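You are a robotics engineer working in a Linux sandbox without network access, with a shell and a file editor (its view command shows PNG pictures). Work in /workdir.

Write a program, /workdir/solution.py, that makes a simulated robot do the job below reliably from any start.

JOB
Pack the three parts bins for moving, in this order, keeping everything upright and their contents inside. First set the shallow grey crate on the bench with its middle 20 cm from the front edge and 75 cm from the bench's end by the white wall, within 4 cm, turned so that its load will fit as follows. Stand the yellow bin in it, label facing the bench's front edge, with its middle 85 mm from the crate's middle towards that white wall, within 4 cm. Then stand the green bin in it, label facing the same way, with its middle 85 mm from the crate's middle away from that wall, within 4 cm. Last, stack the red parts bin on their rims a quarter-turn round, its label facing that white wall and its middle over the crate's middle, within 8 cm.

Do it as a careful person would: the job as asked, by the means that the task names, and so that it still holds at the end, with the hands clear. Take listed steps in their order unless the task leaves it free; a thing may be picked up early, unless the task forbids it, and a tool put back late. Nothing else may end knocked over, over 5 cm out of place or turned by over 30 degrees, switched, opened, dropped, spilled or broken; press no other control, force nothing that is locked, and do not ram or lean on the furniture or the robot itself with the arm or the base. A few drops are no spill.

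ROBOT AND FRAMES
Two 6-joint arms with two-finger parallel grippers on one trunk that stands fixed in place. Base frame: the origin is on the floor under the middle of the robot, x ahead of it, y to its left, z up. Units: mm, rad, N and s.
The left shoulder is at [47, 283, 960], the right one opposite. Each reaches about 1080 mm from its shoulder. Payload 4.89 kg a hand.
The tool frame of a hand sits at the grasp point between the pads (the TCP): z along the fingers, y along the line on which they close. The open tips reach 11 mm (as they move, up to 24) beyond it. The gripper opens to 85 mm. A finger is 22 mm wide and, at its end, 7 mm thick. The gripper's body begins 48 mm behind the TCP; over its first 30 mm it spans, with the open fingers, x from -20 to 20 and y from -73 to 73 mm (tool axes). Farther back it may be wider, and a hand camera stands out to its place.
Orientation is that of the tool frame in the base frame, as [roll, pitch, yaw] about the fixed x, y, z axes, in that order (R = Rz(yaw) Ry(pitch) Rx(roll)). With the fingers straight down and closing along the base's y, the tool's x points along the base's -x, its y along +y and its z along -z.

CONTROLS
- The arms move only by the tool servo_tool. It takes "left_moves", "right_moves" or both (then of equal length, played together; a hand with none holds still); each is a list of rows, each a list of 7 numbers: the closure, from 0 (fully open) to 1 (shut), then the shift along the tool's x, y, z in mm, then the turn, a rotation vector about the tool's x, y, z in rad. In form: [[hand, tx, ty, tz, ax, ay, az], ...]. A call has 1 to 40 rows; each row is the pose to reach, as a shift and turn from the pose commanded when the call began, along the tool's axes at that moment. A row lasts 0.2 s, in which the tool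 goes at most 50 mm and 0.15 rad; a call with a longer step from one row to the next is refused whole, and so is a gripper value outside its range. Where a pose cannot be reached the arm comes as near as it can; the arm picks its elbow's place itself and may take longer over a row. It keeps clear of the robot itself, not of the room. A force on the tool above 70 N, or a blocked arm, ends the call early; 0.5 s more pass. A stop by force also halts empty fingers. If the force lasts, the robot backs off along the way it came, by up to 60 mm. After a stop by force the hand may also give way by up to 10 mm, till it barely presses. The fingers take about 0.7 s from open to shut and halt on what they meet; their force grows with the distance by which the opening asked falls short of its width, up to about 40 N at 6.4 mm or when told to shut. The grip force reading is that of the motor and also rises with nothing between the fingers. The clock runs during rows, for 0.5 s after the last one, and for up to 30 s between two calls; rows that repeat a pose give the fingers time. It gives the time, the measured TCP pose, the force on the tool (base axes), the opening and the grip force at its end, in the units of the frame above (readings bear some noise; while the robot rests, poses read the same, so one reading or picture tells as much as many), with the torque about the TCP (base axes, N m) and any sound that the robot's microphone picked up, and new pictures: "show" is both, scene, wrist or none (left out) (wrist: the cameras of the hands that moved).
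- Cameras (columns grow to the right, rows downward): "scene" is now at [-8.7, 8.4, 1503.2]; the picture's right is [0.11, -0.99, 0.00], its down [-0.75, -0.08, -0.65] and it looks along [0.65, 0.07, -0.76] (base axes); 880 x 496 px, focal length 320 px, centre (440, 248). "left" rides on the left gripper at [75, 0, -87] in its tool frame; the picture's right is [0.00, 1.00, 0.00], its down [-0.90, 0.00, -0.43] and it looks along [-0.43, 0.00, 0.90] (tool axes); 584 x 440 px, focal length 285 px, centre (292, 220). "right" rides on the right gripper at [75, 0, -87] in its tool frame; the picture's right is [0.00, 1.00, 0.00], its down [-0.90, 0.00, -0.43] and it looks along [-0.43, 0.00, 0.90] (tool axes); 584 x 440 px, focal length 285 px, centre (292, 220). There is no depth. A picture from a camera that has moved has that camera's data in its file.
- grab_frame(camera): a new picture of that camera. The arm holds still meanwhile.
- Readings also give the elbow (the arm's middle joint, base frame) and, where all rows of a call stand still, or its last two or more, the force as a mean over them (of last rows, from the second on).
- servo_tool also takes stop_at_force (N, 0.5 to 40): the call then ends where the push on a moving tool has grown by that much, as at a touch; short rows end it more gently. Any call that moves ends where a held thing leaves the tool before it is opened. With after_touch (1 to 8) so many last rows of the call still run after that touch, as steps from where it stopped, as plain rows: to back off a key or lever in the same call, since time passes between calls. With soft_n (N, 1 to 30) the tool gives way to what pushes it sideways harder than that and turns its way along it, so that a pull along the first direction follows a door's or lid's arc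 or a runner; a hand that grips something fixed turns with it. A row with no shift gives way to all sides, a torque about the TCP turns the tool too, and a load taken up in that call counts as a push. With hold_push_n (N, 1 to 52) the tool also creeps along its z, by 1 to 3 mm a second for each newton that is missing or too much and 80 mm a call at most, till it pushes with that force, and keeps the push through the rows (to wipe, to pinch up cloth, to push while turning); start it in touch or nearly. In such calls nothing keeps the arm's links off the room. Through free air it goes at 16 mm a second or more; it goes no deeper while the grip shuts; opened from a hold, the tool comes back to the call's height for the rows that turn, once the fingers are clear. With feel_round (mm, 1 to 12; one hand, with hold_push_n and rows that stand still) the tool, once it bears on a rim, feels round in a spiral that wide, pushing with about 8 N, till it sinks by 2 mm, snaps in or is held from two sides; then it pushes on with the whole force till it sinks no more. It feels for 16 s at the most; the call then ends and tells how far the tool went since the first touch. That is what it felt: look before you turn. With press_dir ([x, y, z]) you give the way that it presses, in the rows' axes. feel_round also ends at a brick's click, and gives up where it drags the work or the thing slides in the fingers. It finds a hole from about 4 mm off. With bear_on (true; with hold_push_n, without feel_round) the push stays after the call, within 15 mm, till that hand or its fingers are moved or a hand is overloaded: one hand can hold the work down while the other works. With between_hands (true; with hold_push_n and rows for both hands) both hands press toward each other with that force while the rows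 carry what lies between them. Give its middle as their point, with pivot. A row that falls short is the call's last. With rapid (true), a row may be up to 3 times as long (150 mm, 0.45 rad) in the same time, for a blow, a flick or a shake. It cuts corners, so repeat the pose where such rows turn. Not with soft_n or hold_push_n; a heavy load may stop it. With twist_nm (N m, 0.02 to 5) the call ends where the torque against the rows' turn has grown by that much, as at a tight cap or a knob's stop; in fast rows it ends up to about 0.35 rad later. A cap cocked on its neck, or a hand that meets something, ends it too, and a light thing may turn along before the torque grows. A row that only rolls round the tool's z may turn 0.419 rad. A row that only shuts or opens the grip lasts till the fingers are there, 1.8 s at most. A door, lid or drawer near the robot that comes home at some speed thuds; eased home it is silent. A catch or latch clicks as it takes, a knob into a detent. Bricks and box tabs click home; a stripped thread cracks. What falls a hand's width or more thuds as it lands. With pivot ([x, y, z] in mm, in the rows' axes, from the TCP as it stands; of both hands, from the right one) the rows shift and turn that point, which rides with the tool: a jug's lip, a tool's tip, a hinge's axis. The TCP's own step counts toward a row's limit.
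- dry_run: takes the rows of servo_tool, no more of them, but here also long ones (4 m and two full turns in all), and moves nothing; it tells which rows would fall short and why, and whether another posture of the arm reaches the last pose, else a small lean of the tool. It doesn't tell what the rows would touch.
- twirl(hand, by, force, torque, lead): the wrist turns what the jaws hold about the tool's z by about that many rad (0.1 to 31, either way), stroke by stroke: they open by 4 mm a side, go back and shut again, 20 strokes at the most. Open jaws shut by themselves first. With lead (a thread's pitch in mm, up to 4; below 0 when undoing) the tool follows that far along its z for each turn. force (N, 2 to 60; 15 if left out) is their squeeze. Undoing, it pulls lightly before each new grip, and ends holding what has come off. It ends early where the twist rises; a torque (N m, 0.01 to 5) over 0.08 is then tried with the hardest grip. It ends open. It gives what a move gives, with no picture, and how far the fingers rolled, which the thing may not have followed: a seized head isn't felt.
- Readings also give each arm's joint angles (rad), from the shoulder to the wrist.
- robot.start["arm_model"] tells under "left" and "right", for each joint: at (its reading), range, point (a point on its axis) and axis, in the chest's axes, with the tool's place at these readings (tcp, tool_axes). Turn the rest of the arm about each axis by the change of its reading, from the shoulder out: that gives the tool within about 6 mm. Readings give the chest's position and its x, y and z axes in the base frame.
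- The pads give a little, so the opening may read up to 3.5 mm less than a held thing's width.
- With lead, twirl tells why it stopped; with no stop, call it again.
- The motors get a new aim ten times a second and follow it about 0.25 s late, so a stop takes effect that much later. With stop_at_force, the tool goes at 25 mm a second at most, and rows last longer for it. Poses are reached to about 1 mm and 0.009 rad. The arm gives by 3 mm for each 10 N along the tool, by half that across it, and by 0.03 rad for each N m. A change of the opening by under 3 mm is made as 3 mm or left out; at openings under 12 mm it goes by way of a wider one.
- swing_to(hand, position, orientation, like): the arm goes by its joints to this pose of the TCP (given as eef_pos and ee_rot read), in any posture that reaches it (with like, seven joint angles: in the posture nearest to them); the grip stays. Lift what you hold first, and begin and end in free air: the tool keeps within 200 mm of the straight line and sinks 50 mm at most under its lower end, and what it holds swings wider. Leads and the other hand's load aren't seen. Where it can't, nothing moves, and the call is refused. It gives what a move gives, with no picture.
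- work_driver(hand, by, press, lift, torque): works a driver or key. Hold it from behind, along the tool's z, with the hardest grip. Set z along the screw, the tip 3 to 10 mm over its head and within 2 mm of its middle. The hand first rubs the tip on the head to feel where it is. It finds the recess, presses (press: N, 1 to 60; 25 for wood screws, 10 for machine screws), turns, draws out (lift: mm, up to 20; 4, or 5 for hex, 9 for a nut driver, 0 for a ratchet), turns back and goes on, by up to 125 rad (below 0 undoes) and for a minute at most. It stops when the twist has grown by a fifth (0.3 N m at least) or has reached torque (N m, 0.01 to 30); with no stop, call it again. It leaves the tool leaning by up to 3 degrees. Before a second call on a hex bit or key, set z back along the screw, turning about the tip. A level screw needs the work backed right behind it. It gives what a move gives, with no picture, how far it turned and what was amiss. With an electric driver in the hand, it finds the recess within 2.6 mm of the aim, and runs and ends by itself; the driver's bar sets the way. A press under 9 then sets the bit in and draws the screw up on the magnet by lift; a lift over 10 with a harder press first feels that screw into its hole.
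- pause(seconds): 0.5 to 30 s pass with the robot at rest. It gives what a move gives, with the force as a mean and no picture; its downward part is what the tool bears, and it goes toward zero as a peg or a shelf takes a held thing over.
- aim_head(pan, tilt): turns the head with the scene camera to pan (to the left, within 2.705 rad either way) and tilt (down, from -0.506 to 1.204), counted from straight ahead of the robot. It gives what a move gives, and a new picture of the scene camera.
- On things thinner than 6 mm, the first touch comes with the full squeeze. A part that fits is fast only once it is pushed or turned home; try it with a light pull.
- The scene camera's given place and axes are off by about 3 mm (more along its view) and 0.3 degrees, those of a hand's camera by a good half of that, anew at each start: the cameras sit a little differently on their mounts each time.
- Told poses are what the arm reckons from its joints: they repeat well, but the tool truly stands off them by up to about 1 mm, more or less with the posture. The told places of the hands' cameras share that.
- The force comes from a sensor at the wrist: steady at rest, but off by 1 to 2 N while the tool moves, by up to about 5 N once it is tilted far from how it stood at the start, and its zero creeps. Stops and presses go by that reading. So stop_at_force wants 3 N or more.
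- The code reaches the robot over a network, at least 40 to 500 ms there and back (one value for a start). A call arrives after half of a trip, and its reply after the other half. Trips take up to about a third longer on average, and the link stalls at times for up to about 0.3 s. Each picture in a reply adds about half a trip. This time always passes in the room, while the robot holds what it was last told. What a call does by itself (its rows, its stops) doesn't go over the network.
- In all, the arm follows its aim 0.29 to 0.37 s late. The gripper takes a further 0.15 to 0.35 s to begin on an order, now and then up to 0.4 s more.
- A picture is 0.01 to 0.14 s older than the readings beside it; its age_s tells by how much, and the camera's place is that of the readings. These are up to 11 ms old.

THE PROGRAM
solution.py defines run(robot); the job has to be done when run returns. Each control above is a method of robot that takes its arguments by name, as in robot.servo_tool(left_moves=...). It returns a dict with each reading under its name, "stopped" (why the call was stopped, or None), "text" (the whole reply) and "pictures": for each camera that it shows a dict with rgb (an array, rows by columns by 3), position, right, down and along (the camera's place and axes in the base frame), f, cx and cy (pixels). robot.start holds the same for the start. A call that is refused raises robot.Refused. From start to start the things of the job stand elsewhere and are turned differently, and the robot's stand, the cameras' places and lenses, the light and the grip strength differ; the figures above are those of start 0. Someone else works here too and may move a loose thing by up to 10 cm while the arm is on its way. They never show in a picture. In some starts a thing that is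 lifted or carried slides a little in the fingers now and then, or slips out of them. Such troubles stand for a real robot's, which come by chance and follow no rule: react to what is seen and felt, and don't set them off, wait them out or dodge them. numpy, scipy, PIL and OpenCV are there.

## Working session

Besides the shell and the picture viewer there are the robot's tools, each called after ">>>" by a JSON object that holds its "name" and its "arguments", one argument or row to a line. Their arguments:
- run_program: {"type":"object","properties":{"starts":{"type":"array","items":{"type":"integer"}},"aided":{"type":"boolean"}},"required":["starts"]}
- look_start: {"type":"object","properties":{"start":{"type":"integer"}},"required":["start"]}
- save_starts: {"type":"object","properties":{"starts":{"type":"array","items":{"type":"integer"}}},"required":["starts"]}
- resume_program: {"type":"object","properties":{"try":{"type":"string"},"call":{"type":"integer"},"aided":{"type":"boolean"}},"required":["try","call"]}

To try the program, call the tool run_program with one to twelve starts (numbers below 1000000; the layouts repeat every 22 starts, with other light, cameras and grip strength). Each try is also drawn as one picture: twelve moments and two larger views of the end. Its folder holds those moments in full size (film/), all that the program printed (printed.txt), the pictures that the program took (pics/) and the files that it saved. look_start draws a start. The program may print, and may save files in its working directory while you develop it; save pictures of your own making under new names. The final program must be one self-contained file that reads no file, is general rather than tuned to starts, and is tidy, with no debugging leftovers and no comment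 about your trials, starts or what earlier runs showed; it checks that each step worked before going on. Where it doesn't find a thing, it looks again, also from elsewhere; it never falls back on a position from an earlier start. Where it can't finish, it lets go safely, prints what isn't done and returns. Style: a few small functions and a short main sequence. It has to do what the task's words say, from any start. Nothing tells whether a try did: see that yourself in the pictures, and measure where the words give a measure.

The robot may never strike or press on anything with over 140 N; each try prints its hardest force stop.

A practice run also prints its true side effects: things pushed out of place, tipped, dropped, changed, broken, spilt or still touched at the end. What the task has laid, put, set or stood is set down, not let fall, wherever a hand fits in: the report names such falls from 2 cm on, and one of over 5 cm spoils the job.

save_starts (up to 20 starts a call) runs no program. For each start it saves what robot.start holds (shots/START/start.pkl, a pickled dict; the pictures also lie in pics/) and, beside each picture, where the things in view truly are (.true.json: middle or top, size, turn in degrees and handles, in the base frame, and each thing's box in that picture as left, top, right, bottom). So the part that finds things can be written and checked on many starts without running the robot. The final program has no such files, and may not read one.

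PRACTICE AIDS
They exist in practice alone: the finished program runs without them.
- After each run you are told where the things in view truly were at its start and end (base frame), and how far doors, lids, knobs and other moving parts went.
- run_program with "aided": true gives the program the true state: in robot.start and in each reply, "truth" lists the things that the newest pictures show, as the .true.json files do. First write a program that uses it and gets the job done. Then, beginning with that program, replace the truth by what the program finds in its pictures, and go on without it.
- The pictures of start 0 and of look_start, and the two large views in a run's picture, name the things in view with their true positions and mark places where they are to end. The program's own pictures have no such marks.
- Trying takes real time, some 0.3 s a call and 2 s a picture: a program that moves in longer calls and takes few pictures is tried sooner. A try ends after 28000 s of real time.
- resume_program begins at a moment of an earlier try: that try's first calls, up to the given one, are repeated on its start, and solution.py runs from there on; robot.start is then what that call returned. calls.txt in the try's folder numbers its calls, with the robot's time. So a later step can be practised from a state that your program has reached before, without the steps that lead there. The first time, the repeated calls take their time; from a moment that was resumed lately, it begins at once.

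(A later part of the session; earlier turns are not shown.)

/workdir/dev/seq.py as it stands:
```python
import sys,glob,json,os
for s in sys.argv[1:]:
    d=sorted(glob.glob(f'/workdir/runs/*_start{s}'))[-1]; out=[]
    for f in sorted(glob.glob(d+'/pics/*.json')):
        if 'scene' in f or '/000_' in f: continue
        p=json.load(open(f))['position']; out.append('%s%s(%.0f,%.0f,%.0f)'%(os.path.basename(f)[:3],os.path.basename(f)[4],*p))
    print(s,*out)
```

```bash
cd /workdir; python dev/seq.py 201 550014 990018 44021 | sed -E 's/,(13|14)[0-9]{2}\)/)/g'; for s in 201 550014 990018 44021; do echo $s; sed -n '25,42p' runs/01[78]_start$s/calls.txt | awk '{printf "%s:%.1f%s ", $1,$2-t,substr($4,1,1); t=$2}'; echo; done; cat runs/01[78]_*/printed.txt | wc -c; diff runs/018_start44021/solution.py solution.py && echo same
python - <<'E'
import cv2,numpy as np,glob
ims=[cv2.imread(glob.glob(f'/workdir/runs/01[78]_start{s}/film.png')[0])[:400] for s in (201,990018,44021)]
ims.append(cv2.imread('/workdir/runs/018_start550014/film.png')[:600])
cv2.imwrite('/workdir/view/a.png',np.vstack(ims))
E
```

```text
201 004l(304,281) 005r(305,-280) 009r(565,-300) 014l(544,609) 019r(564,-476) 024l(549,231) 029l(796,382,1103) 030r(493,80,1105) 045l(554,230) 050r(568,-305) 055l(545,606) 060r(564,-478) 065l(445,282,1104) 066r(689,-22,1103) 084l(443,121) 088r(568,-304) 092r(574,-231,1106) 099r(624,42,1209) 110l(534,53) 114r(581,-55) 118l(544,605) 123l(644,508,1107) 131l(625,212,1225) 140l(534,55) 143l(620,138) 147r(564,-477) 151r(561,-415,1107) 159r(675,-18,1216) 169l(535,53) 172l(608,87)
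550014 004l(304,280) 005r(305,-280) 009r(513,-300) 014l(479,670) 019r(473,-484) 024l(500,230) 029l(742,383,1103) 030r(444,77,1103) 045l(504,230) 049r(514,-302) 054l(473,669) 059r(470,-483) 064l(705,345,1104) 065r(405,16,1103) 084l(394,120) 088r(514,-301) 092r(519,-230,1107) 099r(574,41,1209) 110l(484,54) 114r(571,-31) 118l(474,670) 122l(444,693,1106) 134l(482,54) 137l(477,670) 141r(470,-485) 146l(442,692,1107) 155l(726,68,1232) 165l(486,54) 168l(479,209) 172r(468,-486) 176r(469,-563,1107) 184r(628,133,1214) 194l(484,53) 197l(600,69)
990018 004l(305,280) 005r(305,-280) 009r(561,-303) 014l(564,540) 019r(562,-569) 024l(548,227) 029l(792,381,1106) 030r(490,77,1103) 046l(550,230) 051r(563,-303) 056l(564,538) 061r(559,-571) 066l(409,275,1104) 067r(709,-31,1102) 085l(438,120) 089r(563,-303) 093r(568,-230,1107) 100r(617,35,1209) 111l(528,46) 115r(588,-56) 119l(566,538) 123l(566,607,1108) 131l(621,205,1225) 140l(529,46) 143l(615,132) 147r(559,-571) 151r(713,-512,1107) 160r(669,-25,1215) 170l(529,46) 173l(602,82)
44021 004l(305,281) 005r(304,-280) 009r(566,-303) 014l(553,642) 019r(525,-568) 024l(548,228) 029l(793,382,1104) 030r(494,77,1104) 051l(530,52) 056r(564,-303) 060r(568,-375,1106) 075l(531,45) 080r(563,-302) 085l(554,642) 090r(523,-569) 094r(568,-377,1107) 101r(619,-116,1221) 112l(532,44) 116r(523,28) 120l(556,642) 124l(563,720,1107) 132l(624,204,1225) 141l(529,44) 144l(617,130) 148r(523,-569) 152r(503,-538,1106) 160r(671,-26,1216) 170l(531,45) 173l(603,81)
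201
25:36.4g 26:4.3s 27:1.6s 28:1.5s 29:2.7s 30:2.4s 31:1.8s 32:1.5s 33:3.2s 34:2.6s 35:1.9s 36:0.1g 37:0.3g 38:3.0s 39:2.1s 40:0.2g 41:0.2g 42:2.4s 
550014
25:36.9g 26:4.2s 27:1.4s 28:1.5s 29:3.1s 30:2.5s 31:1.5s 32:1.5s 33:2.9s 34:2.3s 35:1.9s 36:0.2g 37:0.1g 38:2.9s 39:1.9s 40:0.1g 41:0.2g 42:2.3s 
990018
25:35.7g 26:4.6s 27:1.7s 28:1.6s 29:2.3s 30:2.7s 31:1.6s 32:1.7s 33:3.3s 34:2.6s 35:2.1s 36:0.1g 37:0.3g 38:3.4s 39:2.3s 40:0.1g 41:0.3g 42:2.6s 
44021
25:33.5g 26:4.3s 27:1.6s 28:1.7s 29:6.2s 30:3.6s 31:0.9s 32:2.0s 33:1.3s 34:1.1s 35:2.5s 36:1.3s 37:3.9s 38:3.3s 39:1.7s 40:0.1g 41:0.1g 42:3.5s 
0
same
```

View /workdir/view/a.png

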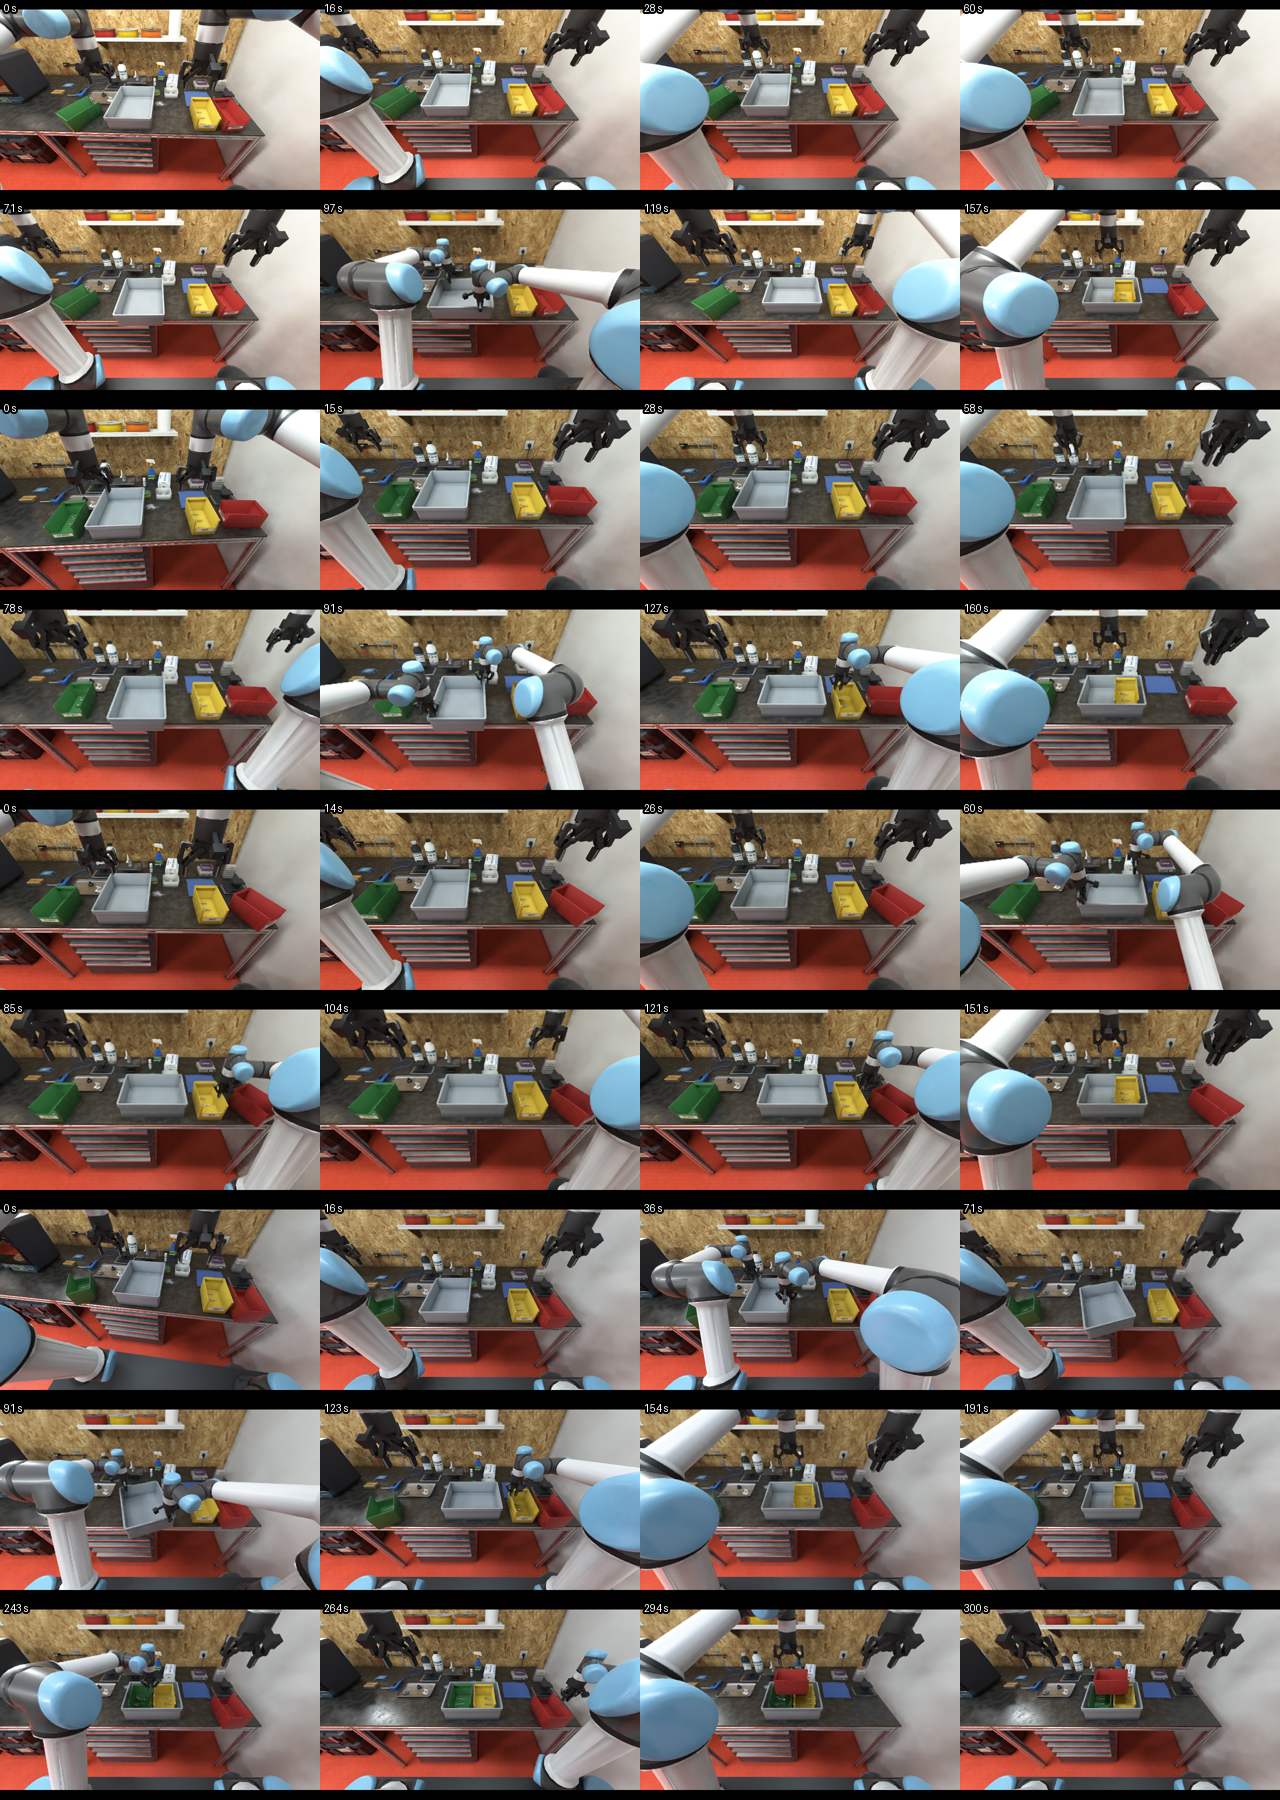

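```bash
cd /workdir; cp solution.py dev/final_v2.py; for a in "44021 44 58" "550014 94 110"; do set -- $a; sed -n "$2,$3p" runs/018_start$1/calls.txt | awk '{printf "%s:%.1f%s ", $1,$2-t,substr($4,1,1); t=$2}'; echo; done
cat > solution.py <<'E'
def run(robot):
    s = robot.start
    print('PROBE', s.get('stopped'), [(h, s[h + '_eef_pos'][2], s[h + '_gripper_width'], s[h + '_ft_force'][2]) for h in ('left', 'right')])
E
```

```text
44:74.8g 45:0.1g 46:2.6s 47:1.9s 48:0.0g 49:0.1g 50:3.5s 51:1.5s 52:1.5s 53:1.0s 54:1.1s 55:1.3s 56:1.1s 57:3.1s 58:2.6s 
94:162.3s 95:0.1g 96:0.2g 97:3.1s 98:2.9s 99:0.1g 100:0.2g 101:2.7s 102:1.7s 103:0.1g 104:0.2g 105:3.2s 106:1.5s 107:1.5s 108:1.0s 109:1.2s 110:1.6s 
```

>>> {"name": "resume_program", "arguments": {
  "try": "017_start201",
  "call": 29
}}

```text
start 201: the program ran to its end; ended at 47 s after 0 calls; force stops 0; side effects: crate low is still touched; picture: runs/019_start201/film.png
truly, at the start (base frame, mm): shallow crate middle [715.0, 230.0, 911.0], turned -90.0 degrees; finishing end top [800.0, 100.0, 850.0], turned -90.0 degrees; parts bin middle [640.0, -300.0, 912.0], turned -90.0 degrees; parts bin middle [617.0, 604.0, 912.0], turned 60.0 degrees; parts bin middle [637.0, -476.0, 912.0], turned -83.0 degrees
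truly, at the end (base frame, mm): shallow crate middle [643.0, 134.0, 927.0], turned -90.0 degrees; finishing end top [800.0, 100.0, 850.0], turned -90.0 degrees; parts bin middle [640.0, -300.0, 912.0], turned -90.0 degrees; parts bin middle [617.0, 604.0, 912.0], turned 60.0 degrees; parts bin middle [637.0, -476.0, 912.0], turned -83.0 degrees; resin bracket middle [845.0, 490.0, 870.0], turned -114.0 degrees; printed rook middle [1095.0, 270.0, 963.0], turned -90.0 degrees; used build platform middle [1095.0, 270.0, 895.0], turned -90.0 degrees; eye bolt middle [678.0, 578.0, 858.0], turned 68.0 degrees; bolt middle [640.0, -300.0, 863.0], turned -90.0 degrees; steel drip tray middle [885.0, 580.0, 860.0], turned -90.0 degrees; resin knob middle [925.0, 580.0, 871.0], turned -78.0 degrees; bolt middle [706.0, -292.0, 863.0], turned -98.0 degrees; top drawer unit drawer middle [687.0, 380.0, 650.0], slid to 0.0 (shut 0.0, open 375.0); glue stick cap middle [1120.0, 90.0, 933.0], turned -90.0 degrees; eye bolt middle [617.0, 604.0, 858.0], turned 60.0 degrees
truly, parts that move: top drawer unit drawer slides from 0 (shut) to 375 (open) mm: 0 at the start, 0 to 0 on the way, 0 at the end
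PROBE stopped in row 6 (right hand): the held thing left the tool; the commanded pose is now the measured one [('left', 991.4, 10.9, -6.8), ('right', 996.5, 0.0, 0.7)]
```

>>> {"name": "resume_program", "arguments": {
  "try": "018_start990018",
  "call": 29
}}

```text
start 990018: the program ran to its end; ended at 46 s after 0 calls; force stops 0; side effects: crate low is still touched; picture: runs/020_start990018/film.png
truly, at the start (base frame, mm): shallow crate middle [715.0, 230.0, 911.0], turned -90.0 degrees; finishing end top [800.0, 100.0, 850.0], turned -90.0 degrees; parts bin middle [640.0, -300.0, 912.0], turned -90.0 degrees; parts bin middle [641.0, 538.0, 912.0], turned -86.0 degrees; parts bin middle [636.0, -573.0, 912.0], turned 175.0 degrees; bolt middle [574.0, -308.0, 863.0], turned -82.0 degrees; bolt middle [640.0, -300.0, 863.0], turned -90.0 degrees
truly, at the end (base frame, mm): shallow crate middle [639.0, 127.0, 928.0], turned -90.0 degrees; finishing end top [800.0, 100.0, 850.0], turned -90.0 degrees; parts bin middle [640.0, -300.0, 912.0], turned -90.0 degrees; parts bin middle [641.0, 538.0, 912.0], turned -86.0 degrees; parts bin middle [636.0, -573.0, 912.0], turned 175.0 degrees; resin bracket middle [845.0, 490.0, 870.0], turned -114.0 degrees; sponge middle [970.0, 80.0, 866.0]; printed rook middle [1095.0, 270.0, 963.0], turned -90.0 degrees; used build platform middle [1095.0, 270.0, 895.0], turned -90.0 degrees; eye bolt middle [706.0, 551.0, 858.0], turned -94.0 degrees; eye bolt middle [641.0, 538.0, 858.0], turned -86.0 degrees; bolt middle [640.0, -300.0, 863.0], turned -90.0 degrees; steel drip tray middle [885.0, 580.0, 860.0], turned -90.0 degrees; resin knob middle [925.0, 580.0, 871.0], turned -78.0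 degrees; eye bolt middle [576.0, 525.0, 858.0], turned -78.0 degrees; bolt middle [706.0, -292.0, 863.0], turned -98.0 degrees
truly, parts that move: top drawer unit drawer slides from 0 (shut) to 375 (open) mm: 0 at the start, 0 to 0 on the way, 0 at the end
PROBE stopped in row 7 (right hand): the held thing left the tool; the commanded pose is now the measured one [('left', 993.5, 11.2, -7.9), ('right', 996.6, 0.0, -0.4)]
```

>>> {"name": "resume_program", "arguments": {
  "try": "018_start550014",
  "call": 29
}}

```text
start 550014: the program ran to its end; ended at 47 s after 0 calls; force stops 0; side effects: crate low is still touched; picture: runs/021_start550014/film.png
truly, at the start (base frame, mm): shallow crate middle [665.0, 230.0, 911.0], turned -90.0 degrees; parts bin middle [590.0, -300.0, 912.0], turned -90.0 degrees; parts bin middle [548.0, 668.0, 912.0], turned 120.0 degrees; parts bin middle [542.0, -483.0, 912.0], turned 93.0 degrees
truly, at the end (base frame, mm): shallow crate middle [581.0, 103.0, 928.0], turned -71.0 degrees; finishing end top [750.0, 100.0, 850.0], turned -90.0 degrees; parts bin middle [590.0, -300.0, 912.0], turned -90.0 degrees; parts bin middle [548.0, 668.0, 912.0], turned 120.0 degrees; parts bin middle [542.0, -483.0, 912.0], turned 93.0 degrees; resin bracket middle [795.0, 490.0, 870.0], turned -114.0 degrees; bolt middle [524.0, -308.0, 863.0], turned -82.0 degrees; bolt middle [590.0, -300.0, 863.0], turned -90.0 degrees; bolt middle [656.0, -292.0, 863.0], turned -98.0 degrees; steel drip tray middle [835.0, 580.0, 860.0], turned -90.0 degrees; top drawer unit drawer middle [637.0, 380.0, 650.0], slid to 0.0 (shut 0.0, open 375.0); resin knob middle [875.0, 580.0, 871.0], turned -78.0 degrees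; printed rook middle [1045.0, 270.0, 963.0], turned -90.0 degrees; used build platform middle [1045.0, 270.0, 895.0], turned -90.0 degrees; eye bolt middle [548.0, 668.0, 858.0], turned 120.0 degrees; resin gear middle [795.0, 670.0, 867.0], turned -90.0 degrees
truly, parts that move: top drawer unit drawer slides from 0 (shut) to 375 (open) mm: 0 at the start, 0 to 0 on the way, 0 at the end
PROBE stopped in row 11 (left hand): the held thing left the tool; the commanded pose is now the measured one [('left', 996.0, 0.0, 1.2), ('right', 993.8, 12.8, -6.4)]
```

>>> {"name": "resume_program", "arguments": {
  "try": "018_start44021",
  "call": 53
}}

```text
start 44021: the program ran to its end; ended at 87 s after 0 calls; force stops 0; side effects: parts bin is still touched; picture: runs/022_start44021/film.png
truly, at the start (base frame, mm): shallow crate middle [715.0, 230.0, 911.0], turned -90.0 degrees; finishing end top [800.0, 100.0, 850.0], turned -90.0 degrees; parts bin middle [640.0, -300.0, 912.0], turned -90.0 degrees; parts bin middle [628.0, 643.0, 912.0], turned -92.0 degrees; parts bin middle [600.0, -573.0, 912.0], turned -64.0 degrees
truly, at the end (base frame, mm): shallow crate middle [695.0, 46.0, 911.0], turned 0.0 degrees; finishing end top [800.0, 100.0, 850.0], turned -90.0 degrees; parts bin middle [639.0, -302.0, 912.0], turned -90.0 degrees; parts bin middle [628.0, 643.0, 912.0], turned -92.0 degrees; parts bin middle [600.0, -573.0, 912.0], turned -64.0 degrees; bolt middle [639.0, -300.0, 863.0], turned -90.0 degrees; bolt middle [573.0, -309.0, 863.0], turned -82.0 degrees; bolt middle [705.0, -291.0, 863.0], turned -99.0 degrees; microfibre cloth middle [902.0, -332.0, 853.0], its own corners [[782.0, -209.0, 853.0],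 [777.0, -443.0, 854.0], [1014.0, -450.0, 853.0], [1019.0, -216.0, 853.0]], 100% lying open; worn build platform middle [870.0, -580.0, 895.0], turned -90.0 degrees; scrap tub middle [950.0, -80.0, 880.0], turned -90.0 degrees
truly, parts that move: top drawer unit drawer slides from 0 (shut) to 375 (open) mm: 0 at the start, 0 to 0 on the way, 0 at the end
PROBE None [('left', 1329.5, 85.2, -1.0), ('right', 988.3, 3.2, 5.4)]
```

>>> {"name": "resume_program", "arguments": {
  "try": "018_start550014",
  "call": 108
}}

```text
start 550014: the program ran to its end; ended at 181 s after 0 calls; force stops 0; side effects: parts bin is still touched; picture: runs/023_start550014/film.png
truly, at the start (base frame, mm): shallow crate middle [665.0, 230.0, 911.0], turned -90.0 degrees; parts bin middle [590.0, -300.0, 912.0], turned -90.0 degrees; parts bin middle [548.0, 668.0, 912.0], turned 120.0 degrees; parts bin middle [542.0, -483.0, 912.0], turned 93.0 degrees
truly, at the end (base frame, mm): shallow crate middle [648.0, 52.0, 911.0], turned 0.0 degrees; finishing end top [750.0, 100.0, 850.0], turned -90.0 degrees; parts bin middle [649.0, -31.0, 917.0], turned -90.0 degrees; parts bin middle [549.0, 667.0, 944.0], turned 120.0 degrees; parts bin middle [542.0, -483.0, 912.0], turned 93.0 degrees; eye bolt middle [601.0, 709.0, 890.0], turned 128.0 degrees; resin gear middle [795.0, 670.0, 867.0], turned -90.0 degrees; steel drip tray middle [835.0, 580.0, 860.0], turned -90.0 degrees; resin bracket middle [795.0, 490.0, 870.0], turned -114.0 degrees; resin knob middle [875.0, 580.0, 871.0], turned -78.0 degrees; blow gun middle [920.0, 855.0, 863.0], turned -90.0 degrees; blow gun trigger middle [902.0, 833.0, 862.0], turned to -0.0 degrees (shut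 0.0, open 12.0)
truly, parts that move: top drawer unit drawer slides from 0 (shut) to 375 (open) mm: 0 at the start, 0 to 0 on the way, 0 at the end; blow gun trigger turns from 0 (shut) to 12 (open) degrees: -0 at the start, -0 to -0 on the way, -0 at the end
PROBE None [('left', 989.2, 2.8, -4.6), ('right', 1325.8, 84.8, -0.2)]
```

```bash
cd /workdir; cp dev/final_v2.py solution.py; cmp solution.py runs/018_start44021/solution.py && echo "final restored, identical to the tested file"; awk 'length>120' solution.py | wc -l; grep -nE 'NOTE|truth|pickle|open\(|PROBE' solution.py; python -c "import solution" && wc -l solution.py
```

```text
final restored, identical to the tested file
0
702 solution.py
```

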